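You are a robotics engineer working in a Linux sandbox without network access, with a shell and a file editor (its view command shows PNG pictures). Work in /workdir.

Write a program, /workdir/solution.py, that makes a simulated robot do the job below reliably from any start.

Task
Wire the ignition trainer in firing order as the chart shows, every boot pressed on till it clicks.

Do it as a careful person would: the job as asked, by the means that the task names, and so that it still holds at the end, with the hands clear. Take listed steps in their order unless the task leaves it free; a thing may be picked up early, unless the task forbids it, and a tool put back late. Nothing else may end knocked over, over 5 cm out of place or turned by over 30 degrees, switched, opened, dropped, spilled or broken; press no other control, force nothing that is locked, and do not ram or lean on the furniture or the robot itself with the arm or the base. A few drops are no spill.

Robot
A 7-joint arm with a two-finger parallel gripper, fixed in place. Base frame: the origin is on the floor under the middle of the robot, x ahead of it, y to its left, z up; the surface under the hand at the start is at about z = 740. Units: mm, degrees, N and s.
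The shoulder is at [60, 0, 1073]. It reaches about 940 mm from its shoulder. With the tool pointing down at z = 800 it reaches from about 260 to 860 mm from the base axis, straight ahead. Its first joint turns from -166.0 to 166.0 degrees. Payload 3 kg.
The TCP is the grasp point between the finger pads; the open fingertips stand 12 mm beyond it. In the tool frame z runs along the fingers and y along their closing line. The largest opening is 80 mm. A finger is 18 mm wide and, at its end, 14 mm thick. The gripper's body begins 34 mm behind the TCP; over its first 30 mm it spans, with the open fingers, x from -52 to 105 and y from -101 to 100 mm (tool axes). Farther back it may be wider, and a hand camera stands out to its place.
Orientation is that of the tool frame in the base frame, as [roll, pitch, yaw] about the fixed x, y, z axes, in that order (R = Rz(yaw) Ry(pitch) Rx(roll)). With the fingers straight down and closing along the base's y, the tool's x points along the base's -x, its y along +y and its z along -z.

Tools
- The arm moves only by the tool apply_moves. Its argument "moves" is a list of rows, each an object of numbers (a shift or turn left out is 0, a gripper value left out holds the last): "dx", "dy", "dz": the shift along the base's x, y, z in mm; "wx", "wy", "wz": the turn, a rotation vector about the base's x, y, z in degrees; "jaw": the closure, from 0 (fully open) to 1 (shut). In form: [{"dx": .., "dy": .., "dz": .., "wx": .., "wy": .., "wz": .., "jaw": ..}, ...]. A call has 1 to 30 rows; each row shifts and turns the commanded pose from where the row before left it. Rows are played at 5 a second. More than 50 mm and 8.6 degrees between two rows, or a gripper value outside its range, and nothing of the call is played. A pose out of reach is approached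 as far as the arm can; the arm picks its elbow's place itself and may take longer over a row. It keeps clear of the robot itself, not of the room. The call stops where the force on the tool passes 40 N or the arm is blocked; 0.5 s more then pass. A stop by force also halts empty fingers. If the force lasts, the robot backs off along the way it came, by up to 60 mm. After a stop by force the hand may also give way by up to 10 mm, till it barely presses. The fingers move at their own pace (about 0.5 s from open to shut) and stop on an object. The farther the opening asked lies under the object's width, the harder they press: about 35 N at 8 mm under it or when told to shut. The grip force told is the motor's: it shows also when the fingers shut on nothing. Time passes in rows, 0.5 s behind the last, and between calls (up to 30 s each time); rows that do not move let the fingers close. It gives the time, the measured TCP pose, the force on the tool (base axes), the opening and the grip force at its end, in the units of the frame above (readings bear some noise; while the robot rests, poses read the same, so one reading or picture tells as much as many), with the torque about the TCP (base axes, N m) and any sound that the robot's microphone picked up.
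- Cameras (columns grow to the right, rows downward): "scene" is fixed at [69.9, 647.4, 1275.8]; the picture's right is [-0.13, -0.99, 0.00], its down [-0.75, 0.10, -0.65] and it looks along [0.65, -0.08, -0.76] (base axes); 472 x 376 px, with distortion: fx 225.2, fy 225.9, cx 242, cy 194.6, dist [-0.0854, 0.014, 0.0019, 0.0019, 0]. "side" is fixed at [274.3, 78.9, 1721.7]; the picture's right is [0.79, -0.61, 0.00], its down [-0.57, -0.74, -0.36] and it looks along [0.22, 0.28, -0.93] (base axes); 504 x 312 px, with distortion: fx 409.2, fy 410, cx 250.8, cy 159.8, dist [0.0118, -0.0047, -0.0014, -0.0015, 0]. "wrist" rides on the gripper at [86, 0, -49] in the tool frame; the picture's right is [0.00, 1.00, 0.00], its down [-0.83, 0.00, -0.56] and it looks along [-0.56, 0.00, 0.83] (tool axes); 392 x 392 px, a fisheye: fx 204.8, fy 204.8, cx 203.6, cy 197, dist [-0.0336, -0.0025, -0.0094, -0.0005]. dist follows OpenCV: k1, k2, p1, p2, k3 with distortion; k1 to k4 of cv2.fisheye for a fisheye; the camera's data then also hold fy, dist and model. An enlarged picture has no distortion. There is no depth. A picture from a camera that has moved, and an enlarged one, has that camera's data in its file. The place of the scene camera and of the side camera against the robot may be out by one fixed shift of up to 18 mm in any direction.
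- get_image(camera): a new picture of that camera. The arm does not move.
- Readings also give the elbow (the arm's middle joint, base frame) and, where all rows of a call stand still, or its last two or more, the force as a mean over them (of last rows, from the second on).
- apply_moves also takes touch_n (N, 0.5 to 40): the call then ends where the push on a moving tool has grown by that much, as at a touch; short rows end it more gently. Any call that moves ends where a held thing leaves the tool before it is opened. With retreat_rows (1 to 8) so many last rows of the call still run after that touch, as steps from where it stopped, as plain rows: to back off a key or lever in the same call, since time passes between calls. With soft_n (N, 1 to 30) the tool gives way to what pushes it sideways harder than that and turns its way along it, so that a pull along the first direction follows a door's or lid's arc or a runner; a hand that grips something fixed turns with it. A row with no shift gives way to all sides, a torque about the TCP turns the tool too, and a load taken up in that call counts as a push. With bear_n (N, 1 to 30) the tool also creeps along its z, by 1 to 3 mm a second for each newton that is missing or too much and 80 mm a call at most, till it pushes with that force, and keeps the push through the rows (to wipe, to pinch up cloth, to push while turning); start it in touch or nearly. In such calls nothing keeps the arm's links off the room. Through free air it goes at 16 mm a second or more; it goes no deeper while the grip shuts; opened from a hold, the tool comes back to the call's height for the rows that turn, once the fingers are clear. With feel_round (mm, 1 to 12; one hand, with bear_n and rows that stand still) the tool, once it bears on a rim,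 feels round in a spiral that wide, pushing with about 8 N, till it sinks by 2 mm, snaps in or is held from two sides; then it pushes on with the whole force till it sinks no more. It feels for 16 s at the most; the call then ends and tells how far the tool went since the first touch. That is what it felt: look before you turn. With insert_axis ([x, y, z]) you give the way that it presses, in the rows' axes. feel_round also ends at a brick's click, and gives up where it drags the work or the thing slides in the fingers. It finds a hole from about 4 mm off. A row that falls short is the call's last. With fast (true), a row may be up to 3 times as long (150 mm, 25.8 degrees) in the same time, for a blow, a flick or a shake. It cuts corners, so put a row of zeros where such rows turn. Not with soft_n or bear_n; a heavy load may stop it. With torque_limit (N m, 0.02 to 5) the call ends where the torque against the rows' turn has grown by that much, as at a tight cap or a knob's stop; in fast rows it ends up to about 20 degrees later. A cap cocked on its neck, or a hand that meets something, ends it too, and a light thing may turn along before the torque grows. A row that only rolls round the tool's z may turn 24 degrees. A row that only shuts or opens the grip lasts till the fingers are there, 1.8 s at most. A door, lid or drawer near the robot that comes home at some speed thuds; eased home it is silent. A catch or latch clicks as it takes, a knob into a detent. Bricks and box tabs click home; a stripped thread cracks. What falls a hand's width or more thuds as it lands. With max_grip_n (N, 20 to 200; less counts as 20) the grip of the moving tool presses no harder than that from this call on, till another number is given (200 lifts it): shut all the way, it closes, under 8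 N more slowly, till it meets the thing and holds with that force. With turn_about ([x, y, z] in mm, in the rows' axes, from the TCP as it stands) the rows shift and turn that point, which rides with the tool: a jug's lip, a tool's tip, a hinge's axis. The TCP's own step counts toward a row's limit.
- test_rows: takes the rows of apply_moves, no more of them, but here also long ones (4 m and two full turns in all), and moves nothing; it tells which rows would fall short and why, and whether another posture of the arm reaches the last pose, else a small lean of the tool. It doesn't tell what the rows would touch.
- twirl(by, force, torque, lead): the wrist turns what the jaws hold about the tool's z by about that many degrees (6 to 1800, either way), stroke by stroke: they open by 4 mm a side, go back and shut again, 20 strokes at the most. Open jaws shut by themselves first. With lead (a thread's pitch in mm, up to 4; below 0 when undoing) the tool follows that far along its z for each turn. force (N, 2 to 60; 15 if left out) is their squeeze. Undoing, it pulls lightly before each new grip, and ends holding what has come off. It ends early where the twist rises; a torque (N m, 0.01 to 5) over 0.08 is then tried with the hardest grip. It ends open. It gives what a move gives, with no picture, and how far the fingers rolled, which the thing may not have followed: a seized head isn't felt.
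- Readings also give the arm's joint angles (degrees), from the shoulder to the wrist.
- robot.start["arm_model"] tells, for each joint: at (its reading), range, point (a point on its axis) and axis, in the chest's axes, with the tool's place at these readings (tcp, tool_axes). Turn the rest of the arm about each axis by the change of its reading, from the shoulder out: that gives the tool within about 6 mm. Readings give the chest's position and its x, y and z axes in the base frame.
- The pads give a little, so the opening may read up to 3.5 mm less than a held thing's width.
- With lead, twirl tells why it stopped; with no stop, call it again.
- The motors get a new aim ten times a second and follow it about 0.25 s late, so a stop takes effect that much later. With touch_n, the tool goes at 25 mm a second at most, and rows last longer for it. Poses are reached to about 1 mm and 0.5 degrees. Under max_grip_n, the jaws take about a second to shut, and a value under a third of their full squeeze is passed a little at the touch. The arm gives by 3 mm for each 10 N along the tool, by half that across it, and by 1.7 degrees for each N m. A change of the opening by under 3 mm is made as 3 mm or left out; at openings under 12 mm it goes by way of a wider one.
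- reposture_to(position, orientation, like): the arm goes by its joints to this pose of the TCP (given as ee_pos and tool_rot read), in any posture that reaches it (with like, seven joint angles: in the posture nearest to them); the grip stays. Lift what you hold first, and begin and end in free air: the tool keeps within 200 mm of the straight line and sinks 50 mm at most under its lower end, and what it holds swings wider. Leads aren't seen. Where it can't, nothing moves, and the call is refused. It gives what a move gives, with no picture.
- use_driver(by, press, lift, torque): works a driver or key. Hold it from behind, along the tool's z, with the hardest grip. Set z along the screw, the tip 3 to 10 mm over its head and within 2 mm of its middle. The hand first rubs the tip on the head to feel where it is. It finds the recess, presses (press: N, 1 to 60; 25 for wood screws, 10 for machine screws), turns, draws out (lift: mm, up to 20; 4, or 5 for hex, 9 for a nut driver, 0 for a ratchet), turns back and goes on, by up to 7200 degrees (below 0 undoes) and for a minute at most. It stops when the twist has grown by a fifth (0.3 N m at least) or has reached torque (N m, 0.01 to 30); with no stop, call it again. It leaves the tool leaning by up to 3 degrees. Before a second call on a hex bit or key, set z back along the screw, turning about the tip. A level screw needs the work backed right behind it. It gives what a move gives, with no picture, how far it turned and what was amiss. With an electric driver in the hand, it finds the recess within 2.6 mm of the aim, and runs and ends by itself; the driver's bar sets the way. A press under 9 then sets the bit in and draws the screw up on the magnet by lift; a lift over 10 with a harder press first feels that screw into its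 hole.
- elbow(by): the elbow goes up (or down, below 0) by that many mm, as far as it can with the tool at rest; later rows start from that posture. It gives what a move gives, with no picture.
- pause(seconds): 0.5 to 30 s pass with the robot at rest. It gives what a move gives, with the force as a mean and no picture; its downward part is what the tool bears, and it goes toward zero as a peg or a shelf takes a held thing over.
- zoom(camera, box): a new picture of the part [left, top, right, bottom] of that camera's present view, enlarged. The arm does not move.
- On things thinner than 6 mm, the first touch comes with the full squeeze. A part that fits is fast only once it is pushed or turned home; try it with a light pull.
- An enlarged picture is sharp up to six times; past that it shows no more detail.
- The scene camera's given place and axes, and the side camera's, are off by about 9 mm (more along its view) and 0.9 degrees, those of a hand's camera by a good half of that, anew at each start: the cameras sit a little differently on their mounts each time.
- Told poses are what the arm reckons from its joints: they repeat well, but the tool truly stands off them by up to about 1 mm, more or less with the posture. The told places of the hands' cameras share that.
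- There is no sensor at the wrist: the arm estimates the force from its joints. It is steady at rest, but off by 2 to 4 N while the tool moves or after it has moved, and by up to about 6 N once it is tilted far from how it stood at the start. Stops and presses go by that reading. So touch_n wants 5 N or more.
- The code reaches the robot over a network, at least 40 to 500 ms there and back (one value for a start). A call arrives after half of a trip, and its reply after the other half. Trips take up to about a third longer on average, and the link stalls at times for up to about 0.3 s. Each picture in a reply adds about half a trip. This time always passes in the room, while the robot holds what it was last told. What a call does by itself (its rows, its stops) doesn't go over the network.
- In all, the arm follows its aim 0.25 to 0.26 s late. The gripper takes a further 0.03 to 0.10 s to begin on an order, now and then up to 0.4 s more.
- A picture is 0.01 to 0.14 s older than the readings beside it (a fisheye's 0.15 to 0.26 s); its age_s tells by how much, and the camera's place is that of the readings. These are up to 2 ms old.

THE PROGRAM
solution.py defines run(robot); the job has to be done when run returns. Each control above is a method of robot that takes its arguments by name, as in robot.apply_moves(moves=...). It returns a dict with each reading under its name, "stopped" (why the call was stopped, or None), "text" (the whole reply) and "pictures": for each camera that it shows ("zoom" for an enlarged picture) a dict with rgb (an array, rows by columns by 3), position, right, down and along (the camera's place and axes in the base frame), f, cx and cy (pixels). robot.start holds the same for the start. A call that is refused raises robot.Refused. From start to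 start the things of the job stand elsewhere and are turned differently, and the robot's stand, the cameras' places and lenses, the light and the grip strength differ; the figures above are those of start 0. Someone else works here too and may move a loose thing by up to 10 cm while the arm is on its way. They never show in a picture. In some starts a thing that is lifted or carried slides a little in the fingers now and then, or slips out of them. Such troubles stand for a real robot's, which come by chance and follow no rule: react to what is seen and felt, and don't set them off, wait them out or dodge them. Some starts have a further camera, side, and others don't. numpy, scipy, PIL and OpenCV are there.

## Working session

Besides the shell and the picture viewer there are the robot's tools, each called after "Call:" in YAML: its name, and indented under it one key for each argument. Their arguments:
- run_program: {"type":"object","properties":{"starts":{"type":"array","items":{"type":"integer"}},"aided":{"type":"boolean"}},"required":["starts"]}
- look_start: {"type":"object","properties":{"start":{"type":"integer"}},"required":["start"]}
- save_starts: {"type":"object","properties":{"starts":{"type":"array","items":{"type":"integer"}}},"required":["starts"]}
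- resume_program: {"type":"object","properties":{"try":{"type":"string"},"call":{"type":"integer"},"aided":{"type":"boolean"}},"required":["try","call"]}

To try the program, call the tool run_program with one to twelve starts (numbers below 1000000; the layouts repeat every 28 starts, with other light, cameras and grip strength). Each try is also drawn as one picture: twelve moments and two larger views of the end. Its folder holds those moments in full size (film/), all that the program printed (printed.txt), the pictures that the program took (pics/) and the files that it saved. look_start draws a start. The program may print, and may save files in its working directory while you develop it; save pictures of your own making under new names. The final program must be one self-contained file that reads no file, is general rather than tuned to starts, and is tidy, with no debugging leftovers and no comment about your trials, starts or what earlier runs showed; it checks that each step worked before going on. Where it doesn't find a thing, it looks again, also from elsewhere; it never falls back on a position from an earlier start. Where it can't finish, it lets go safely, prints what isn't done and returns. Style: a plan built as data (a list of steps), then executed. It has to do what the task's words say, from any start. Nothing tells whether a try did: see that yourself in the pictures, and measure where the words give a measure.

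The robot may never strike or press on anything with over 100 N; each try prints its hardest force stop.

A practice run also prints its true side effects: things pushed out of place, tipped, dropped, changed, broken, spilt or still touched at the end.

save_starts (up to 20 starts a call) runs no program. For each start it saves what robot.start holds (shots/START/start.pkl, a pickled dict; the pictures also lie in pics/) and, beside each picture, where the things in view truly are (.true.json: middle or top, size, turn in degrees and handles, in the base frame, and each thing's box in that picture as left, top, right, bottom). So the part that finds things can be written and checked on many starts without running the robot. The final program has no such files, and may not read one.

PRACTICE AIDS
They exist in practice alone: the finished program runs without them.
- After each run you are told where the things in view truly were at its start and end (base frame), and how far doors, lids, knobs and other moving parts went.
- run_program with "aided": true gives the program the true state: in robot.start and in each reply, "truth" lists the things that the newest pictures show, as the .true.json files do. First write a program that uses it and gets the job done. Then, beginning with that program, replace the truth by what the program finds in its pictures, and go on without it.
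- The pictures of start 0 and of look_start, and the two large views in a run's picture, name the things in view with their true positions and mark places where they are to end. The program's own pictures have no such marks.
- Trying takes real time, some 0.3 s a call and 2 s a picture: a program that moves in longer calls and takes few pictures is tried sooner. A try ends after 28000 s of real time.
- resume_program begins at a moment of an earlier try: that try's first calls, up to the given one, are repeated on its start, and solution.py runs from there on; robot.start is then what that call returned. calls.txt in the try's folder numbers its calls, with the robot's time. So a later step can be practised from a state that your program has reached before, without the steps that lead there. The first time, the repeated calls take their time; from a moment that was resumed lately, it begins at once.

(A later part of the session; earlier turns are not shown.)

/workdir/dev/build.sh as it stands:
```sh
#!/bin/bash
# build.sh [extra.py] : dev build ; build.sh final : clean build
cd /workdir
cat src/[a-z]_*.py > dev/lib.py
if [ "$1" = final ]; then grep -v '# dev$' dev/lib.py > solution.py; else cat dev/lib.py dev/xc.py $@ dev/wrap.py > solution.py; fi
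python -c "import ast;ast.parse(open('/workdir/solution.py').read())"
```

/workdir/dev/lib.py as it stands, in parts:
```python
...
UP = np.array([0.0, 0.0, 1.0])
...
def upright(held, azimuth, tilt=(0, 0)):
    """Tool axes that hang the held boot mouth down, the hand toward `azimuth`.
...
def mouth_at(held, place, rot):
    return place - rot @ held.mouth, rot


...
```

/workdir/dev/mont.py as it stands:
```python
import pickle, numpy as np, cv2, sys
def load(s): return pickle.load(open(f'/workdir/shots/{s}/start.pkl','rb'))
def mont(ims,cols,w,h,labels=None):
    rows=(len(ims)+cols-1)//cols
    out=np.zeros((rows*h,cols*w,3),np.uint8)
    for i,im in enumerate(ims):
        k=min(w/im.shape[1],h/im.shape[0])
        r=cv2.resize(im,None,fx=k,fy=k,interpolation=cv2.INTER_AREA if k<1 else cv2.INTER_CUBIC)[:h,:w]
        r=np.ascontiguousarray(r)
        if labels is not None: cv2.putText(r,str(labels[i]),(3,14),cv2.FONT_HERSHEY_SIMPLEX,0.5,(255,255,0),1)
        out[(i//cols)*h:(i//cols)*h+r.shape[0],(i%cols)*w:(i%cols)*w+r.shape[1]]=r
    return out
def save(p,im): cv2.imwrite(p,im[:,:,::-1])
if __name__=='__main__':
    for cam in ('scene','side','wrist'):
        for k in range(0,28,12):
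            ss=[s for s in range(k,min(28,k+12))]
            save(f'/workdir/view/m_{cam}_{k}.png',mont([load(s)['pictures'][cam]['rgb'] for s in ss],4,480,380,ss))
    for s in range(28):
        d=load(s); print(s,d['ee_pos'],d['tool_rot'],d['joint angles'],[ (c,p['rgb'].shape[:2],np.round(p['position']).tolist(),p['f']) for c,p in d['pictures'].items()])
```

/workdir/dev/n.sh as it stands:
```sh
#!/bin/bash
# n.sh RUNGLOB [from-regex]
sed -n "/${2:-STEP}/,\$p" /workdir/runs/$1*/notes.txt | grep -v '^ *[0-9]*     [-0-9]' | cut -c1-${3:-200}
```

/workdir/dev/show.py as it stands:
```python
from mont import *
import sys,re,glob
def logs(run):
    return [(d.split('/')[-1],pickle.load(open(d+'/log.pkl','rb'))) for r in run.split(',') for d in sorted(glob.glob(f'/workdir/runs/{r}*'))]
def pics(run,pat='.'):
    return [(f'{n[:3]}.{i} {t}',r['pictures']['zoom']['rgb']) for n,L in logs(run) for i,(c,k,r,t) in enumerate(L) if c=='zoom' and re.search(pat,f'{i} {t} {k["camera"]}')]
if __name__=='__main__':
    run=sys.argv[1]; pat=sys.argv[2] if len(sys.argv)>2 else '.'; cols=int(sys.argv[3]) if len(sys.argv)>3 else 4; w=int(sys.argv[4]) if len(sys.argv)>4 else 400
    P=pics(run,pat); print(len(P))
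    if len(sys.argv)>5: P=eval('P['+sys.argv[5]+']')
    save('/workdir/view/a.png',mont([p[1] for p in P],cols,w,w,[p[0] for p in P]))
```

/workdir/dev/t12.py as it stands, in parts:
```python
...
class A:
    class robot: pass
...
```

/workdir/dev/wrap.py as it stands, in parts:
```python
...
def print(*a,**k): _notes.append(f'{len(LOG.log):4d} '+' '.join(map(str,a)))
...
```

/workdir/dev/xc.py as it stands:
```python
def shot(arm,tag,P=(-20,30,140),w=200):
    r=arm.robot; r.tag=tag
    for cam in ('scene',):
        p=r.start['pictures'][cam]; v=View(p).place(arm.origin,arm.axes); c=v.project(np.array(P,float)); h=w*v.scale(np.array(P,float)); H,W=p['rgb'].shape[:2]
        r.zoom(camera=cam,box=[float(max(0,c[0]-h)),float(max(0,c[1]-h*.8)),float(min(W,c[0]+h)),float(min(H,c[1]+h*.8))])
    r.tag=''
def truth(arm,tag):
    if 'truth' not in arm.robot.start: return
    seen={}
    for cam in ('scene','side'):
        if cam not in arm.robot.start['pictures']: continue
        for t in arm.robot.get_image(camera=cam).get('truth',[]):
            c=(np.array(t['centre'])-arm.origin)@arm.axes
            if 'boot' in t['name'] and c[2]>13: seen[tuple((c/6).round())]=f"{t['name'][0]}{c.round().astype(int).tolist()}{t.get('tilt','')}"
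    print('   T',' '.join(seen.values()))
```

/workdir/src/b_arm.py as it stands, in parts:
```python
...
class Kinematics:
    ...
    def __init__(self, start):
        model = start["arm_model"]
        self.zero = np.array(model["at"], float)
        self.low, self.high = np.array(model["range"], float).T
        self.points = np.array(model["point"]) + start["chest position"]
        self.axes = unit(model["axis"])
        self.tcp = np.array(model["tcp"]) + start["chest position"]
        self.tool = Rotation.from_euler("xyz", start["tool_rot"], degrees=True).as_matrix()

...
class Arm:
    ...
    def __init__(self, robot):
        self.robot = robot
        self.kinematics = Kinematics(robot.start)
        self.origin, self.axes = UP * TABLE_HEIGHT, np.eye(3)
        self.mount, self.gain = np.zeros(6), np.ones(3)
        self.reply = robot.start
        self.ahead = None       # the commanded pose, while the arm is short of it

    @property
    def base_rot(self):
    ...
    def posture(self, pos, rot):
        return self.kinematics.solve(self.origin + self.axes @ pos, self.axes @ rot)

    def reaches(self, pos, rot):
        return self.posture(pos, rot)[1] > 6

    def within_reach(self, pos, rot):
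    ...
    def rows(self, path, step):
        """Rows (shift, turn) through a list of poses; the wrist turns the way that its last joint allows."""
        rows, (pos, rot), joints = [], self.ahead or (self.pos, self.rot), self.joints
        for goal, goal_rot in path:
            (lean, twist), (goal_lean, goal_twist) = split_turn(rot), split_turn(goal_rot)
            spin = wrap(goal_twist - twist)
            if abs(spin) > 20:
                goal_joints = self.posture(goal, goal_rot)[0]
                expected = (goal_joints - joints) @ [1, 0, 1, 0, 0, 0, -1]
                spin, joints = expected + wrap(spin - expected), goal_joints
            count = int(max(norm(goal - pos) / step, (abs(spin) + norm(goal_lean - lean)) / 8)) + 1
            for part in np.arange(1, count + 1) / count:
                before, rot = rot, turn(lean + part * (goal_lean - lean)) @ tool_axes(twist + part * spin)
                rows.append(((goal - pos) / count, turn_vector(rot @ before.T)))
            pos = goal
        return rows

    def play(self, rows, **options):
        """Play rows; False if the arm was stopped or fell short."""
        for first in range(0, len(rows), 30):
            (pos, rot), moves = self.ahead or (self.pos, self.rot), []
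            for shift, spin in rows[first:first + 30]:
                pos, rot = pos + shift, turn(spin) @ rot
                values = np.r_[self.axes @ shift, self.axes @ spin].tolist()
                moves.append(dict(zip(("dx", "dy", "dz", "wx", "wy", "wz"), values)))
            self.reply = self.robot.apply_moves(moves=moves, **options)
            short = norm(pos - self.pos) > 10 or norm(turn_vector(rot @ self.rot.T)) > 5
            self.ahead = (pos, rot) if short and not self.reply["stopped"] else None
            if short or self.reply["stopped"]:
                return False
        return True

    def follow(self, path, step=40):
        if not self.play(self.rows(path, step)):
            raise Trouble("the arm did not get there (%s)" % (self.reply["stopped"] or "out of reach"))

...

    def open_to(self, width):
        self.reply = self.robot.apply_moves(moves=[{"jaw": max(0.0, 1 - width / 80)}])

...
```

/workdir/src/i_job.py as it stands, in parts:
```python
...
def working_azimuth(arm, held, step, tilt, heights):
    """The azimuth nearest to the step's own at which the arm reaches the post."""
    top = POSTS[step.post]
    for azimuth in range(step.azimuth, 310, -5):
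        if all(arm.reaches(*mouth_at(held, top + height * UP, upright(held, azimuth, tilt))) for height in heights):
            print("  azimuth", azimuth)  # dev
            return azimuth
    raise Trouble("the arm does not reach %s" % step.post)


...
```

```bash
cd /workdir; python - <<'E'
import re
p='src/b_arm.py'; s=open(p).read()
s=s.replace("""        self.low, self.high = np.array(model["range"], float).T
""","""        self.low, self.high = np.array(model["range"], float).T
        self.low[3] = 30        # there the arm is fully stretched
""")
s=s.replace("""        self.ahead = None       # the commanded pose, while the arm is short of it
""","")
s=s.replace("""    def reaches(self, pos, rot):
        return self.posture(pos, rot)[1] > 6
""","""    def reaches(self, pos, rot, margin=6):
        return self.posture(pos, rot)[1] > margin
""")
s=s.replace("rows, (pos, rot), joints = [], self.ahead or (self.pos, self.rot), self.joints","rows, pos, rot, joints = [], self.pos, self.rot, self.joints")
old=s[s.index("    def play(self"):s.index("    def follow(")]
new='''    def play(self, rows, **options):
        """Play rows; False if the arm was stopped or fell short."""
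        keys = ("dx", "dy", "dz", "wx", "wy", "wz")
        moves = [dict(zip(keys, np.r_[self.axes @ shift, self.axes @ spin].tolist())) for shift, spin in rows]
        for first in range(0, len(moves), 30):
            self.reply = self.robot.apply_moves(moves=moves[first:first + 30], **options)
            if self.reply["stopped"] or "out of reach" in self.reply["text"]:
                return False
        return True

'''
s=s.replace(old,new)
s=s.replace("""            self.ahead = None

    def open_to""","""
    def open_to""")
open(p,'w').write(s)
p='src/i_job.py'; s=open(p).read()
s=s.replace("""        if all(arm.reaches(*mouth_at(held, top + height * UP, upright(held, azimuth, tilt))) for height in heights):
""","""        rot = upright(held, azimuth, tilt)
        if all(arm.reaches(*mouth_at(held, top + height * UP, rot), margin=20) for height in heights):
""")
open(p,'w').write(s)
E
grep -n ahead src/*; python - <<'E'
import pickle
L=pickle.load(open('/workdir/runs/035_start10/log.pkl','rb'))
print(L[66][2]['text'])
E
dev/build.sh
```

```text
t: 104.5
ee_pos: [506.0, 550.2, 897.0]
tool_rot: [-155.7, 58.3, 10.6]
ft_force: [0.4, -0.2, -0.1]
wrist_torque: [-0.11, 0.05, 0.09]
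grip_width: 5.2
grasp_force: 43.7
joint angles: [29.3, 80.9, 30.5, 26.2, 22.2, 108.3, -131.8]
elbow: [321.1, 195.0, 1053.0]
out of reach, approached as far as the arm can: row 7 (row 7: the arm is stretched; short by 4.0 mm and 0.0 degrees)
joints allow a turn about the tool's z of: [250.0, -80.0]
chest position: [-0.1, 0.1, 1073.2]
chest axes: [[1.0, 0.0, 0.0], [0.0, 1.0, 0.0], [0.0, 0.0, 1.0]]
```

Call:
run_program:
  starts: [10,21,16,9,11,17,22,12]

```text
start 10: the program ran to its end; ended at 853 s after 531 calls; force stops 0; side effects: none; picture: runs/036_start10/film.png
truly, at the start (base frame, mm): plug lead middle [155.0, 568.0, 745.0]; long boot middle [216.0, 468.0, 749.0], turned 55.0 degrees; short boot middle [261.0, 540.0, 751.0], turned -162.0 degrees; plug lead middle [681.0, 164.0, 745.0]; long boot middle [564.0, 158.0, 749.0], turned -131.0 degrees; short boot middle [598.0, 235.0, 751.0], turned 79.0 degrees; plug lead middle [295.0, 764.0, 745.0]; long boot middle [333.0, 653.0, 749.0], turned 42.0 degrees; short boot middle [392.0, 713.0, 751.0], turned -175.0 degrees; plug lead middle [781.0, 244.0, 745.0]; long boot middle [664.0, 250.0, 749.0], turned -137.0 degrees; short boot middle [706.0, 323.0, 751.0], turned 73.0 degrees; coil lead middle [388.0, 413.0, 803.0]; short boot middle [462.0, 289.0, 751.0], turned 58.0 degrees
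truly, at the end (base frame, mm): plug lead middle [479.0, 480.0, 942.0]; long boot middle [492.0, 569.0, 841.0], turned 165.0 degrees; short boot middle [464.0, 402.0, 842.0], turned 169.0 degrees; plug lead middle [543.0, 452.0, 946.0]; long boot middle [591.0, 471.0, 840.0], turned -173.0 degrees; short boot middle [501.0, 438.0, 843.0], turned 134.0 degrees; plug lead middle [509.0, 443.0, 942.0]; long boot middle [542.0, 520.0, 840.0], turned 160.0 degrees; short boot middle [500.0, 366.0, 844.0], turned 165.0 degrees; plug lead middle [583.0, 411.0, 946.0]; long boot middle [640.0, 422.0, 841.0], turned 169.0 degrees; short boot middle [538.0, 401.0, 843.0], turned 120.0 degrees; coil lead middle [439.0, 414.0, 919.0]; short boot middle [501.0, 402.0, 854.0], turned 158.0 degrees; chart middle [635.0, 693.0, 873.0], turned -46.0 degrees
cpu ; 38 ; last ; [' 471 STEP tower 4'] ;  194 setback: the arm did not get there (out of reach) ;  532 !! left []

start 21: the program ran to its end; ended at 969 s after 538 calls; force stops 0; side effects: none; picture: runs/036_start21/film.png
truly, at the start (base frame, mm): plug lead middle [269.0, 417.0, 745.0]; long boot middle [352.0, 334.0, 749.0], turned 68.0 degrees; short boot middle [378.0, 414.0, 751.0], turned -149.0 degrees; plug lead middle [824.0, 86.0, 745.0]; long boot middle [708.0, 71.0, 749.0], turned 81.0 degrees; short boot middle [735.0, 151.0, 751.0], turned 89.0 degrees; plug lead middle [455.0, 636.0, 745.0]; long boot middle [465.0, 519.0, 749.0], turned 29.0 degrees; short boot middle [537.0, 563.0, 751.0], turned 172.0 degrees; plug lead middle [879.0, 78.0, 747.0]; long boot middle [829.0, 179.0, 750.0], turned -157.0 degrees; short boot middle [891.0, 183.0, 751.0], turned -165.0 degrees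; coil lead middle [455.0, 260.0, 802.0]; short boot middle [520.0, 127.0, 751.0], turned 48.0 degrees
truly, at the end (base frame, mm): plug lead middle [580.0, 300.0, 941.0]; long boot middle [613.0, 379.0, 839.0], turned 158.0 degrees; short boot middle [571.0, 224.0, 843.0], turned 165.0 degrees; plug lead middle [613.0, 314.0, 946.0]; long boot middle [662.0, 330.0, 839.0], turned 168.0 degrees; short boot middle [572.0, 297.0, 844.0], turned 134.0 degrees; plug lead middle [551.0, 338.0, 942.0]; long boot middle [563.0, 428.0, 841.0], turned 178.0 degrees; short boot middle [534.0, 261.0, 843.0], turned 176.0 degrees; plug lead middle [656.0, 271.0, 946.0]; long boot middle [711.0, 281.0, 839.0], turned 160.0 degrees; short boot middle [609.0, 260.0, 844.0], turned 115.0 degrees; coil lead middle [508.0, 268.0, 914.0]; short boot middle [571.0, 260.0, 856.0], turned 153.0 degrees; chart middle [757.0, 596.0, 873.0], turned -50.0 degrees
cpu ; 45 ; last ; [' 479 STEP tower 4'] ;  459 setback: the fingers did not close on one cable ;  539 !! left []

start 16: the program ran to its end; ended at 1252 s after 636 calls; force stops 1, the hardest at 43 N; side effects: none; picture: runs/036_start16/film.png
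truly, at the start (base frame, mm): plug lead middle [220.0, 641.0, 745.0]; long boot middle [164.0, 538.0, 749.0], turned 175.0 degrees; short boot middle [273.0, 536.0, 751.0], turned -180.0 degrees; plug lead middle [623.0, 155.0, 745.0]; long boot middle [515.0, 200.0, 749.0], turned -157.0 degrees; short boot middle [580.0, 255.0, 751.0], turned 53.0 degrees; plug lead middle [237.0, 679.0, 748.0]; long boot middle [337.0, 640.0, 750.0], turned 64.0 degrees; short boot middle [338.0, 668.0, 751.0], turned 64.0 degrees; plug lead middle [761.0, 263.0, 745.0]; long boot middle [664.0, 329.0, 749.0], turned -168.0 degrees; short boot middle [738.0, 370.0, 751.0], turned 42.0 degrees; coil lead middle [268.0, 391.0, 805.0]; short boot middle [340.0, 282.0, 751.0], turned 48.0 degrees
truly, at the end (base frame, mm): plug lead middle [376.0, 444.0, 941.0]; long boot middle [386.0, 534.0, 839.0], turned 162.0 degrees; short boot middle [357.0, 367.0, 843.0], turned 171.0 degrees; plug lead middle [476.0, 379.0, 945.0]; long boot middle [534.0, 387.0, 839.0], turned -169.0 degrees; short boot middle [432.0, 366.0, 844.0], turned 119.0 degrees; plug lead middle [396.0, 425.0, 936.0]; long boot middle [435.0, 485.0, 841.0], turned -176.0 degrees; short boot middle [407.0, 347.0, 838.0], turned 152.0 degrees; plug lead middle [431.0, 427.0, 946.0]; long boot middle [485.0, 437.0, 839.0], turned -170.0 degrees; short boot middle [395.0, 404.0, 844.0], turned 134.0 degrees; coil lead middle [328.0, 385.0, 898.0]; short boot middle [393.0, 370.0, 859.0], turned 147.0 degrees; chart middle [550.0, 645.0, 873.0], turned -45.0 degrees
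cpu ; 58 ; last ; [' 619 STEP tower 1'] ;  560 setback: the arm did not get there (stopped in row 15: the force  ;  598 setback: the fingers did not close on one cable ;  637 setback: the fingers did not close on one cable ;  637 !! left ['tower 1', 'tower 2']

start 9: the program ran to its end; ended at 879 s after 509 calls; force stops 0; side effects: none; picture: runs/036_start9/film.png
truly, at the start (base frame, mm): plug lead middle [204.0, 572.0, 745.0]; long boot middle [199.0, 455.0, 749.0], turned 21.0 degrees; short boot middle [276.0, 489.0, 751.0], turned 164.0 degrees; plug lead middle [564.0, 4.0, 745.0]; long boot middle [472.0, 75.0, 749.0], turned -172.0 degrees; short boot middle [548.0, 112.0, 751.0], turned 38.0 degrees; plug lead middle [274.0, 670.0, 745.0]; long boot middle [347.0, 578.0, 749.0], turned 62.0 degrees; short boot middle [382.0, 654.0, 751.0], turned -155.0 degrees; plug lead middle [784.0, 151.0, 745.0]; long boot middle [679.0, 203.0, 749.0], turned -161.0 degrees; short boot middle [747.0, 254.0, 751.0], turned 49.0 degrees; coil lead middle [326.0, 321.0, 805.0]; short boot middle [374.0, 202.0, 751.0], turned 41.0 degrees
truly, at the end (base frame, mm): plug lead middle [445.0, 374.0, 942.0]; long boot middle [457.0, 464.0, 839.0], turned 170.0 degrees; short boot middle [428.0, 297.0, 844.0], turned 177.0 degrees; plug lead middle [546.0, 307.0, 944.0]; long boot middle [605.0, 316.0, 839.0], turned -168.0 degrees; short boot middle [502.0, 296.0, 842.0], turned 121.0 degrees; plug lead middle [475.0, 337.0, 942.0]; long boot middle [506.0, 415.0, 839.0], turned 158.0 degrees; short boot middle [465.0, 260.0, 844.0], turned 166.0 degrees; plug lead middle [504.0, 349.0, 945.0]; long boot middle [556.0, 366.0, 839.0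], turned -167.0 degrees; short boot middle [466.0, 333.0, 843.0], turned 133.0 degrees; coil lead middle [405.0, 307.0, 921.0]; short boot middle [465.0, 296.0, 855.0], turned 154.0 degrees; chart middle [672.0, 535.0, 873.0], turned -49.0 degrees
cpu ; 43 ; last ; [' 447 STEP tower 4'] ;  510 !! left []

start 11: the program ran to its end; ended at 756 s after 517 calls; force stops 0; side effects: none; picture: runs/036_start11/film.png
truly, at the start (base frame, mm): plug lead middle [189.0, 590.0, 745.0]; long boot middle [271.0, 506.0, 749.0], turned 68.0 degrees; short boot middle [298.0, 586.0, 751.0], turned -149.0 degrees; plug lead middle [768.0, 105.0, 745.0]; long boot middle [654.0, 131.0, 749.0], turned -147.0 degrees; short boot middle [707.0, 196.0, 751.0], turned 63.0 degrees; plug lead middle [428.0, 686.0, 745.0]; long boot middle [509.0, 601.0, 749.0], turned 67.0 degrees; short boot middle [538.0, 680.0, 751.0], turned -150.0 degrees; plug lead middle [846.0, 191.0, 745.0]; long boot middle [759.0, 269.0, 749.0], turned -176.0 degrees; short boot middle [838.0, 300.0, 751.0], turned 34.0 degrees; coil lead middle [375.0, 343.0, 804.0]; short boot middle [431.0, 213.0, 751.0], turned 39.0 degrees
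truly, at the end (base frame, mm): plug lead middle [482.0, 408.0, 941.0]; long boot middle [492.0, 499.0, 839.0], turned 168.0 degrees; short boot middle [464.0, 332.0, 843.0], turned 168.0 degrees; plug lead middle [538.0, 386.0, 945.0]; long boot middle [591.0, 401.0, 839.0], turned -168.0 degrees; short boot middle [501.0, 368.0, 842.0], turned 134.0 degrees; plug lead middle [510.0, 370.0, 942.0]; long boot middle [542.0, 450.0, 840.0], turned 154.0 degrees; short boot middle [500.0, 295.0, 843.0], turned 167.0 degrees; plug lead middle [581.0, 342.0, 945.0]; long boot middle [640.0, 351.0, 840.0], turned 179.0 degrees; short boot middle [538.0, 331.0, 842.0], turned 123.0 degrees; coil lead middle [440.0, 342.0, 919.0]; short boot middle [501.0, 331.0, 855.0], turned 155.0 degrees; chart middle [795.0, 554.0, 873.0], turned -41.0 degrees
cpu ; 43 ; last ; [' 457 STEP tower 4'] ;  175   missed ;  518 !! left []

start 17: the program ran to its end; ended at 819 s after 516 calls; force stops 0; side effects: none; picture: runs/036_start17/film.png
truly, at the start (base frame, mm): plug lead middle [184.0, 568.0, 745.0]; long boot middle [223.0, 458.0, 749.0], turned 43.0 degrees; short boot middle [281.0, 519.0, 751.0], turned -174.0 degrees; plug lead middle [744.0, 138.0, 745.0]; long boot middle [630.0, 113.0, 749.0], turned -122.0 degrees; short boot middle [651.0, 195.0, 751.0], turned 88.0 degrees; plug lead middle [424.0, 741.0, 745.0]; long boot middle [453.0, 627.0, 749.0], turned 38.0 degrees; short boot middle [516.0, 683.0, 751.0], turned -179.0 degrees; plug lead middle [831.0, 214.0, 745.0]; long boot middle [718.0, 245.0, 749.0], turned -149.0 degrees; short boot middle [775.0, 308.0, 751.0], turned 60.0 degrees; coil lead middle [373.0, 361.0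, 806.0]; short boot middle [441.0, 255.0, 751.0], turned 42.0 degrees
truly, at the end (base frame, mm): plug lead middle [482.0, 409.0, 942.0]; long boot middle [493.0, 499.0, 839.0], turned 167.0 degrees; short boot middle [463.0, 332.0, 843.0], turned 176.0 degrees; plug lead middle [583.0, 343.0, 945.0]; long boot middle [641.0, 351.0, 839.0], turned 176.0 degrees; short boot middle [538.0, 331.0, 844.0], turned 115.0 degrees; plug lead middle [510.0, 370.0, 941.0]; long boot middle [542.0, 450.0, 839.0], turned 149.0 degrees; short boot middle [500.0, 295.0, 843.0], turned 166.0 degrees; plug lead middle [539.0, 386.0, 946.0]; long boot middle [591.0, 402.0, 841.0], turned -171.0 degrees; short boot middle [501.0, 368.0, 843.0], turned 135.0 degrees; coil lead middle [442.0, 348.0, 926.0]; short boot middle [501.0, 331.0, 856.0], turned 164.0 degrees; chart middle [778.0, 552.0, 873.0], turned -31.0 degrees
cpu ; 44 ; last ; [' 456 STEP tower 4'] ;  517 !! left []

start 22: the program ran to its end; ended at 972 s after 514 calls; force stops 0; side effects: none; picture: runs/036_start22/film.png
truly, at the start (base frame, mm): plug lead middle [56.0, 472.0, 745.0]; long boot middle [136.0, 386.0, 749.0], turned 67.0 degrees; short boot middle [165.0, 466.0, 751.0], turned -150.0 degrees; plug lead middle [555.0, 25.0, 745.0]; long boot middle [442.0, 55.0, 749.0], turned -149.0 degrees; short boot middle [498.0, 118.0, 751.0], turned 61.0 degrees; plug lead middle [213.0, 624.0, 745.0]; long boot middle [305.0, 552.0, 749.0], turned 76.0 degrees; short boot middle [322.0, 634.0, 751.0], turned -141.0 degrees; plug lead middle [727.0, 179.0, 745.0]; long boot middle [612.0, 199.0, 749.0], turned -144.0 degrees; short boot middle [662.0, 267.0, 751.0],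 turned 66.0 degrees; coil lead middle [286.0, 293.0, 802.0]; short boot middle [362.0, 163.0, 751.0], turned 52.0 degrees
truly, at the end (base frame, mm): plug lead middle [403.0, 338.0, 943.0]; long boot middle [436.0, 414.0, 841.0], turned 158.0 degrees; short boot middle [394.0, 260.0, 844.0], turned 161.0 degrees; plug lead middle [431.0, 355.0, 945.0]; long boot middle [485.0, 366.0, 839.0], turned -169.0 degrees; short boot middle [395.0, 333.0, 844.0], turned 133.0 degrees; plug lead middle [375.0, 375.0, 943.0]; long boot middle [386.0, 464.0, 840.0], turned 179.0 degrees; short boot middle [357.0, 296.0, 844.0], turned 179.0 degrees; plug lead middle [475.0, 308.0, 944.0]; long boot middle [535.0, 316.0, 839.0], turned -169.0 degrees; short boot middle [432.0, 296.0, 842.0], turned 118.0 degrees; coil lead middle [331.0, 302.0, 911.0]; short boot middle [395.0, 296.0, 854.0], turned 154.0 degrees; chart middle [616.0, 599.0, 873.0], turned -47.0 degrees
cpu ; 37 ; last ; [' 453 STEP tower 4'] ;  515 !! left []

start 12: the program ran to its end; ended at 988 s after 693 calls; force stops 0; side effects: none; picture: runs/036_start12/film.png
truly, at the start (base frame, mm): plug lead middle [222.0, 525.0, 745.0]; long boot middle [268.0, 417.0, 749.0], turned 47.0 degrees; short boot middle [322.0, 482.0, 751.0], turned -170.0 degrees; plug lead middle [670.0, -23.0, 745.0]; long boot middle [610.0, 77.0, 749.0], turned 167.0 degrees; short boot middle [694.0, 84.0, 751.0], turned 17.0 degrees; plug lead middle [394.0, 654.0, 745.0]; long boot middle [443.0, 547.0, 749.0], turned 48.0 degrees; short boot middle [496.0, 613.0, 751.0], turned -169.0 degrees; plug lead middle [841.0, 186.0, 745.0]; long boot middle [724.0, 201.0, 749.0], turned -141.0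 degrees; short boot middle [772.0, 271.0, 751.0], turned 69.0 degrees; coil lead middle [405.0, 318.0, 805.0]; short boot middle [458.0, 194.0, 751.0], turned 38.0 degrees
truly, at the end (base frame, mm): plug lead middle [521.0, 374.0, 941.0]; long boot middle [528.0, 464.0, 839.0], turned 156.0 degrees; short boot middle [499.0, 296.0, 844.0], turned 166.0 degrees; plug lead middle [611.0, 323.0, 944.0]; long boot middle [675.0, 317.0, 839.0], turned 169.0 degrees; short boot middle [573.0, 297.0, 843.0], turned 116.0 degrees; plug lead middle [541.0, 381.0, 938.0]; long boot middle [577.0, 415.0, 839.0], turned 122.0 degrees; short boot middle [531.0, 377.0, 831.0], turned 123.0 degrees; plug lead middle [573.0, 352.0, 945.0]; long boot middle [626.0, 366.0, 839.0], turned -178.0 degrees; short boot middle [536.0, 333.0, 843.0], turned 140.0 degrees; coil lead middle [467.0, 311.0, 909.0]; short boot middle [536.0, 299.0, 856.0], turned 153.0 degrees; chart middle [844.0, 497.0, 873.0], turned -62.0 degrees
cpu ; 55 ; last ; [' 630 STEP tower 1'] ;  209 setback: the fingers did not close on one cable ;  279   missed ;  611 setback: the lead could not be followed to its free end ;  694 !! left ['tower 2']
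```

```bash
cd /workdir; dev/n.sh 036_start12 'STEP tower 2' 140 | grep -v -e reposture -e ' seen ' -e ' cable ' -e azimuth | awk 'NR<48 || /inspect|setback|STEP|arch/'
```

```text
 191 STEP tower 2
 204   arch [-67. -16.  89.] 280 0.81 [0.3 0.3 0.3 0.3 0.4 0.5] [-96.  -2.  70.] [0.11 0.98 0.17] 0.37
 204   grasp [-52. -30.  97.] side [-0.29 -0.96 -0.  ] y [-0.51  0.15  0.85] 20.0 45 24 (5, 30, 14, 24, 147) 65
 209   pinched 0.0 [-3.5 -9.3  0.4] [ 2.6 -2.5  4.2]
 209 setback: the fingers did not close on one cable
 230   inspect plug 1 [ 0.8 -2.1 -1.5] 2 0.53
 230   inspect tower 1 [-0.6 -0.3 -0.7] 6 0.4
 230   inspect plug 2 [-0.1 -2.7 -1.4] 3 0.61
 230 STEP tower 2
 243   arch [-60.  13.  71.] 281 0.87 [0.8 0.8 0.8 0.8 0.8 0.8] [-62.  13.  68.] [-0.44  0.36 -0.82] 0.23
 243   grasp [-38.  -8. 161.] side [ 0.97  0.05 -0.23] y [ 0.05 -1.   -0.03] 96.0 45 29 (11, 9, 1, 32, 72) 95
 248   pinched 6.2 [ 0.  -1.  -0.4] [-0.7 -3.1 -0.1]
 253   held [68.4 -8.8 73.8] [ 0.76 -0.11  0.65] 0.39 [ 21.2 -14.7 121.6] 8
 256   held [ 69.1 -11.2  73.9] [ 0.8  -0.13  0.59] 0.42 [ 25.9 -21.6 116.8] 4
 259   held [ 68.9 -11.5  72.9] [ 0.79 -0.12  0.59] 0.41 [ 25.7 -26.1 106.9] 4
 268   held [13.5 -0.2 12.4] [ 0.77 -0.11  0.63] 0.32 [ 28.5 -27.1  89.9] 2
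 279   missed
 283   held [30.6  0.6  8.5] [ 0.94 -0.01  0.34] 0.54 [ 52.2 -19.5  96.3] 22
 286   held [30.8  0.6  8.2] [ 0.96 -0.01  0.28] 0.52 [ 28.5 -24.8 116.7] 4
 289   held [31.2  0.4  7.8] [ 0.96 -0.02  0.29] 0.55 [ 25.3 -25.3 105.9] 3
 298   held [16.4  0.1  8.1] [0.98 0.   0.21] 0.39 [ 28.7 -25.1  91.2] 8
 310 STEP plug 3
 325   grasp [246.  79.  16.] side [0. 0. 1.] y [ 0.12  0.99 -0.  ] 16.0 52 34 (20, 20, 37, 19, 86) 48
 330   close [200.3  65.8   8.9] [-0.96 -0.29 -0.  ] 0.59
 332   pinched 5.8 [-0.7 -0.1 -0.6] [-1.9 -1.2 -0.9]
 341   held [ 8.1  0.1 15.9] [ 0.79 -0.03  0.61] 0.62 [  7.6 113.8 245.4] 14
 344   held [ 9.8  0.  13.6] [ 0.74 -0.02  0.67] 0.53 [ 13.7 113.6 115.3] 14
 347   held [ 9.2  0.1 14.2] [ 0.76 -0.02  0.65] 0.5 [ 15.1 114.9 103.5] 14
 366 STEP tower 3
 379   arch [55. 61. 59.] 307 0.92 [0.9 0.9 0.9 0.9 0.9 0.8] [54. 61. 57.] [-0.23  0.24 -0.94] 0.37
 379   grasp [59. 56. 74.] side [ 0.97  0.22 -0.13] y [ 0.13 -0.84 -0.52] 16.0 45 29 (8, 2, 27, 35, 134) 28
 384   pinched 5.5 [-0.7  0.6 -0.4] [-0.4 -1.4  0.8]
 389   held [ 4.9 -0.4 16.8] [0.65 0.   0.76] 0.6 [-37.7  26.8 127.2] 5
 392   held [ 4.3  0.1 17.2] [ 0.67 -0.01  0.74] 0.54 [-24.8  25.9 117.5] 2
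 395   held [ 4.8 -0.1 16.9] [0.65 0.   0.76] 0.54 [-26.8  26.1 105.4] 0
 409 STEP middle tower
 425   grasp [ -19. -124.   16.] side [0. 0. 1.] y [ 0.32 -0.95  0.  ] 16.0 45 34 (11, 24, 47, 2, 65) 30
 431   close [  16.9 -127.5   10.7] [ 0.99 -0.13 -0.01] 0.57
 433   pinched 5.8 [0.6 1.  0.2] [ 1.1 -1.6  2.3]
 439   held [ 7.8 -0.1 16.3] [0.8  0.03 0.6 ] 0.59 [ 60.7  18.8 138.3] 9
 442   held [ 8.2 -0.  16. ] [ 0.8  -0.    0.59] 0.59 [  0.5   2.  128.9] 2
 445   held [ 8.6 -0.4 15.5] [0.82 0.01 0.58] 0.55 [  1.6   0.3 117.6] 2
 459 STEP plug 4
 474   grasp [ 246. -131.   16.] side [0. 0. 1.] y [ 0.58  0.81 -0.  ] 16.0 45 24 (11, 15, 41, 12, 72) 19
 479   close [ 207.  -102.2   10.6] [-0.81  0.57 -0.08] 0.58
 481   pinched 5.8 [ 0.5 -0.7 -0.9] [-0.   0.3  2.1]
 491   held [ 7.5  0.2 18.4] [ 0.72 -0.02  0.69] 0.6 [ 78.2 114.  242.8] 13
 518 STEP tower 4
 531   arch [119.  52.  55.] 297 0.9 [0.8 0.8 0.8 0.8 0.8 0.8] [118.  52.  54.] [-0.17  0.3  -0.94] 0.42
 579   inspect plug 1 [ 0.9 -1.6 -1.5] 2 0.49
 579   inspect tower 1 [ 2.2  2.9 -7.4] 6 0.17
 579   inspect plug 2 [ 0.5 -2.2 -1.5] 2 0.55
 579   inspect tower 2 [-0.4 -0.3 -0.3] 5 0.33
 579   inspect plug 3 [-0.6 -1.8 -1.5] 2 0.5
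 579   inspect tower 3 [ 0.1  0.  -0.6] 1 0.33
 579   inspect middle tower [-0.4 -0.4  0.3] 2 0.37
 579   inspect plug 4 [-0.  -2.1 -1.3] 1 0.58
 579   inspect tower 4 [ 1.  -0.1 -0.6] 3 0.31
 598   inspect plug 1 [ 0.9 -1.9 -1.6] 2 0.5
 598   inspect plug 2 [ 0.5 -2.2 -1.6] 2 0.54
 598   inspect tower 2 [-0.4 -0.4 -0.9] 5 0.33
 598   inspect plug 3 [-0.6 -1.8 -1.6] 2 0.49
 598   inspect tower 3 [ 0.2  0.1 -0.6] 1 0.32
 598   inspect middle tower [-0.4 -0.6  0.1] 2 0.36
 598   inspect plug 4 [-0.  -2.1 -1.4] 1 0.57
 598   inspect tower 4 [ 0.7  0.  -0.8] 3 0.3
 598 STEP tower 1
 611   arch [ 27. -27. 122.] 310 0.76 [0.8 0.7 0.5 0.5 0.6 0.6] [ 25. -26. 119.] [ 0.04 -0.01 -1.  ] 0.14
 611 setback: the lead could not be followed to its free end
 630   inspect plug 1 [ 1.  -1.8 -1.7] 3 0.5
 630   inspect plug 2 [ 0.6 -2.3 -1.5] 2 0.55
 630   inspect tower 2 [-0.2 -0.5 -0.4] 5 0.33
 630   inspect plug 3 [-0.6 -1.9 -1.5] 2 0.51
 630   inspect tower 3 [ 0.3  0.1 -0.6] 1 0.33
 630   inspect middle tower [-0.1 -0.6  0.4] 1 0.37
 630   inspect plug 4 [-0.  -2.2 -1.3] 1 0.59
 630   inspect tower 4 [ 0.9  0.  -0.6] 3 0.31
 630 STEP tower 1
 643   arch [ 28. -23. 126.] 310 0.71 [0.6 0.6 0.6 0.6 0.6 0.6] [ 25. -22. 125.] [ 0.19 -0.06 -0.98] 0.12
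 694   inspect plug 1 [ 0.7 -1.6 -1.4] 2 0.53
 694   inspect plug 2 [ 0.5 -2.  -1.6] 1 0.48
 694   inspect tower 2 [ 1.  -1.8 -0.4] 10 0.08
 694   inspect plug 3 [-0.4 -1.5 -1.3] 2 0.5
 694   inspect tower 3 [-0.1 -0.1 -0.5] 0 0.34
 694   inspect middle tower [-1.6  1.5  0.5] 11 0.38
 694   inspect plug 4 [-1.1 -1.7 -1.4] 3 0.66
 694   inspect tower 4 [-0.7  0.9 -0.5] 7 0.39
 694   inspect tower 1 [ 0.1 -0.   0.1] 3 0.38
```

```bash
cd /workdir/dev; python show.py 036_start12 '^(1[7-9].|2..|3[0-4].) .*(scene)' 5 320
```

```text
11
```

View /workdir/view/a.png

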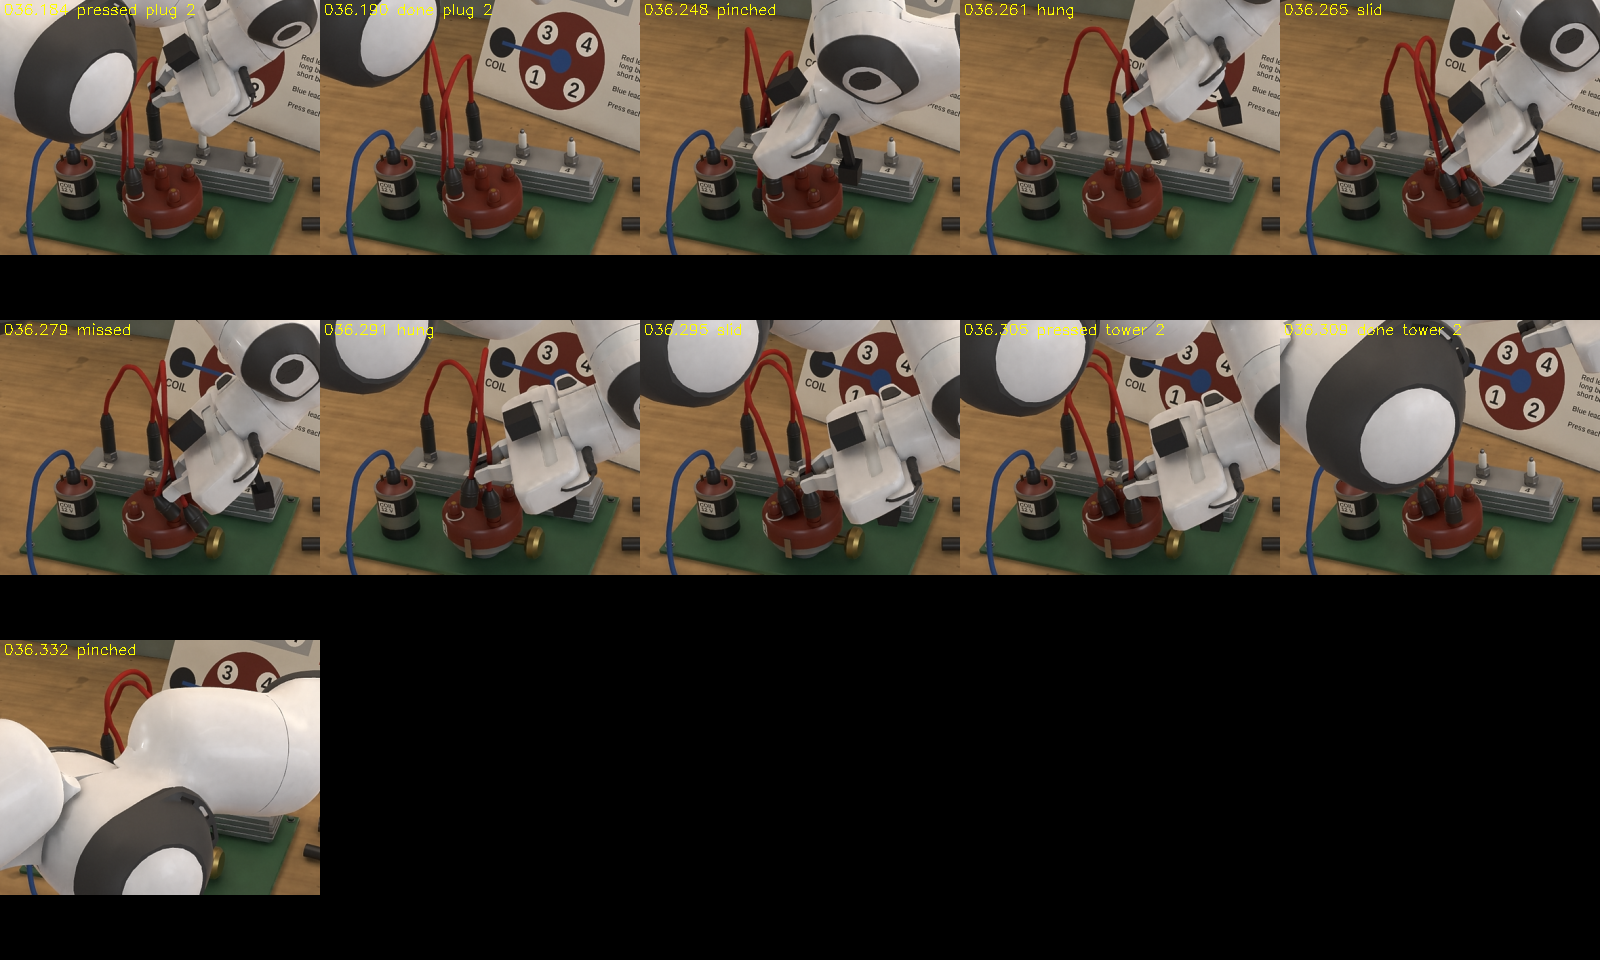

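```bash
cd /workdir; for d in runs/03[456]*; do echo -n "$d "; awk '/STEP/{s=$3$4} /azimuth/{if(s~/plug/)printf "%s:az%s ",s,$3} / arch /{match($0,/\] [0-9]+ [0-9.]+/); printf "->%s | ", substr($0,RSTART+2,RLENGTH-2)}' $d/notes.txt | sed 's/plug//g'; echo; done; dev/n.sh 036_start16 'STEP middle' 140 | grep -v -e reposture -e ' seen ' -e ' cable ' -e azimuth | awk '/inspect/{if($NF<0.3)print;next}{print}'
```

```text
runs/034_start0 1:az395 ->301 0.92 | 2:az395 ->292 0.92 | 3:az395 ->319 0.94 | 4:az395 ->321 0.93 | 
runs/035_start1 1:az395 ->305 0.92 | 2:az395 ->309 0.92 | 3:az395 ->317 0.92 | 4:az395 ->318 0.93 | 
runs/035_start10 1:az395 
runs/035_start2 1:az395 ->315 0.89 | 2:az395 ->300 0.93 | 3:az395 ->315 0.92 | 4:az395 ->318 0.93 | 
runs/035_start3 1:az395 ->303 0.92 | 2:az395 ->301 0.93 | 3:az395 ->316 0.92 | 4:az395 ->318 0.92 | 
runs/035_start5 1:az395 ->298 0.91 | 2:az395 ->309 0.93 | 3:az395 ->319 0.94 | 4:az395 ->320 0.94 | 
runs/035_start7 1:az395 ->298 0.92 | 2:az395 ->338 0.93 | 3:az395 ->320 0.92 | 4:az395 ->317 0.93 | 
runs/036_start10 1:az395 ->301 0.92 | 2:az390 ->298 0.91 | 3:az385 ->316 0.93 | 4:az375 ->296 0.91 | 
runs/036_start11 1:az395 ->303 0.92 | 2:az395 ->291 0.91 | 3:az395 ->318 0.93 | 4:az385 ->304 0.92 | 
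runs/036_start12 1:az395 ->293 0.9 | 2:az395 ->280 0.81 | ->281 0.87 | 3:az380 ->307 0.92 | 4:az375 ->297 0.9 | ->310 0.76 | ->310 0.71 | 
runs/036_start16 1:az395 ->299 0.91 | 2:az395 ->320 0.93 | 3:az395 ->317 0.93 | 4:az395 ->320 0.93 | ->313 0.71 | ->306 0.79 | ->319 0.74 | 
runs/036_start17 1:az395 ->304 0.92 | 2:az395 ->286 0.92 | 3:az390 ->314 0.93 | 4:az385 ->302 0.92 | 
runs/036_start21 1:az395 ->314 0.92 | 2:az390 ->295 0.93 | 3:az375 ->296 0.93 | 4:az365 ->315 0.73 | ->287 0.93 | 
runs/036_start22 1:az395 ->314 0.91 | 2:az395 ->295 0.91 | 3:az395 ->317 0.91 | 4:az395 ->316 0.91 | 
runs/036_start9 1:az395 ->305 0.92 | 2:az395 ->295 0.91 | 3:az395 ->317 0.92 | 4:az395 ->319 0.93 | 
 348 STEP middle tower
 364   grasp [ -14. -101.   16.] side [0. 0. 1.] y [ 0.45 -0.89  0.  ] 16.0 45 34 (11, 20, 27, 1, 61) 30
 370   close [ 20.8 -97.9  11. ] [1.   0.05 0.01] 0.61
 372   pinched 5.7 [-0.8  0.2  0.4] [-0.1 -0.6  4.1]
 378   held [ 9.  -0.1 16.1] [0.81 0.03 0.58] 0.43 [ 63.2  20.3 137.2] 10
 381   held [ 8.8 -0.1 16.4] [0.83 0.   0.55] 0.51 [  0.9   1.2 129. ] 2
 384   held [ 8.7 -0.3 16.1] [0.82 0.   0.57] 0.49 [ -1.3  -0.5 118.1] 1
 397 STEP plug 4
 412   grasp [251. -32.  16.] side [0. 0. 1.] y [0.02 1.   0.  ] 16.0 45 24 (11, 15, 40, 14, 97) 15
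 417   close [203.2 -31.6   9.7] [-1.   -0.02 -0.04] 0.57
 419   pinched 5.5 [ 0.5 -0.5 -0.5] [ 3.1 -0.4  0.8]
 429   held [ 8.2 -0.1 17.5] [ 0.7  -0.01  0.72] 0.56 [ 78.3 111.6 243.4] 13
 432   held [ 8.2  0.1 17.6] [ 0.71 -0.02  0.71] 0.43 [ 85.6 116.  114.6] 13
 435   held [ 7.4  0.2 17.8] [ 0.71 -0.03  0.7 ] 0.43 [ 85.1 115.3 104.1] 13
 453 STEP tower 4
 466   arch [138.  70.  58.] 320 0.93 [0.8 0.8 0.9 0.9 0.9 0.8] [137.  70.  57.] [-0.3   0.21 -0.93] 0.31
 466   grasp [142.  66.  73.] side [ 0.91  0.39 -0.12] y [ 0.37 -0.92 -0.14] 16.0 45 29 (9, 6, 94, 84, 134) 21
 471   pinched 5.7 [0.7 1.2 0.4] [ 2.7 -1.2  2. ]
 476   held [10.   0.  16.3] [ 0.68 -0.01  0.73] 0.5 [ 22.1  27.8 124. ] 2
 479   held [ 9.9 -0.2 16.3] [0.66 0.01 0.75] 0.41 [ 24.5  26.  117.6] 2
 482   held [10.8 -0.2 15. ] [0.63 0.   0.78] 0.4 [ 25.7  26.7 105.9] 4
 536 STEP tower 1
 549   arch [ 14. -18. 155.] 313 0.71 [0.5 0.6 0.7 1.  1.  0.9] [ 16. -14. 144.] [ 0.72  0.2  -0.67] 0.04
 549   grasp [  7. -17. 174.] side [ 0.66 -0.66  0.36] y [-0.44 -0.73 -0.53] 20.0 45 29 (27, 20, 0, 18, 250) 30
 554   pinched 5.9 [-0.4 -0.9  0.2] [-2.  -1.6  3.6]
 557 trouble: the arm did not get there (stopped in row 15: the force on the tool passed its limit at 43 N (the readings are from after the 
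 560 setback: the arm did not get there (stopped in row 15: the force on the tool passed its limit at 43 N (the readings are from after the 
 580   inspect tower 2 [-2.3  0.8 -4.5] 7 0.1
 580   inspect middle tower [-2.7 -2.2  3.6] 13 0.27
 580 STEP tower 1
 593   arch [-45. -53. 132.] 306 0.79 [0.6 0.6 0.6 0.6 0.6 0.6] [-56. -66. 143.] [-0.05 -0.85  0.53] 0.17
 593   grasp [-41. -48. 147.] side [ 0.63 -0.76  0.17] y [-0.75 -0.52  0.42] 16.0 45 24 (18, 9, 6, 3, 402) 26
 598   pinched 0.0 [-0.6  0.3 -0.1] [ 2.7 -2.3  2.9]
 598 setback: the fingers did not close on one cable
 619 STEP tower 1
 632   arch [ 85.  67. 333.] 319 0.74 [0.6 0.6 0.6 0.6 0.6 0.6] [ 92.  72. 328.] [0.7  0.15 0.7 ] 0.01
 632   grasp [ 73.  60. 325.] side [-0.34 -0.5   0.8 ] y [ 0.43 -0.84 -0.34] 16.0 52 29 (149, 11, 96, 96, 0) 60
 637   pinched 0.0 [ 0.   0.8 -0.4] [-0.5  1.1  5. ]
 637 setback: the fingers did not close on one cable
 637 !! left ['tower 1', 'tower 2']
```

```bash
cd /workdir/dev; python show.py 036_start16 '^(1[89].|2[0-4].|33.|3[5-9].|4[89].|5..|6..) .*(scene)' 6 266
```

```text
14
```

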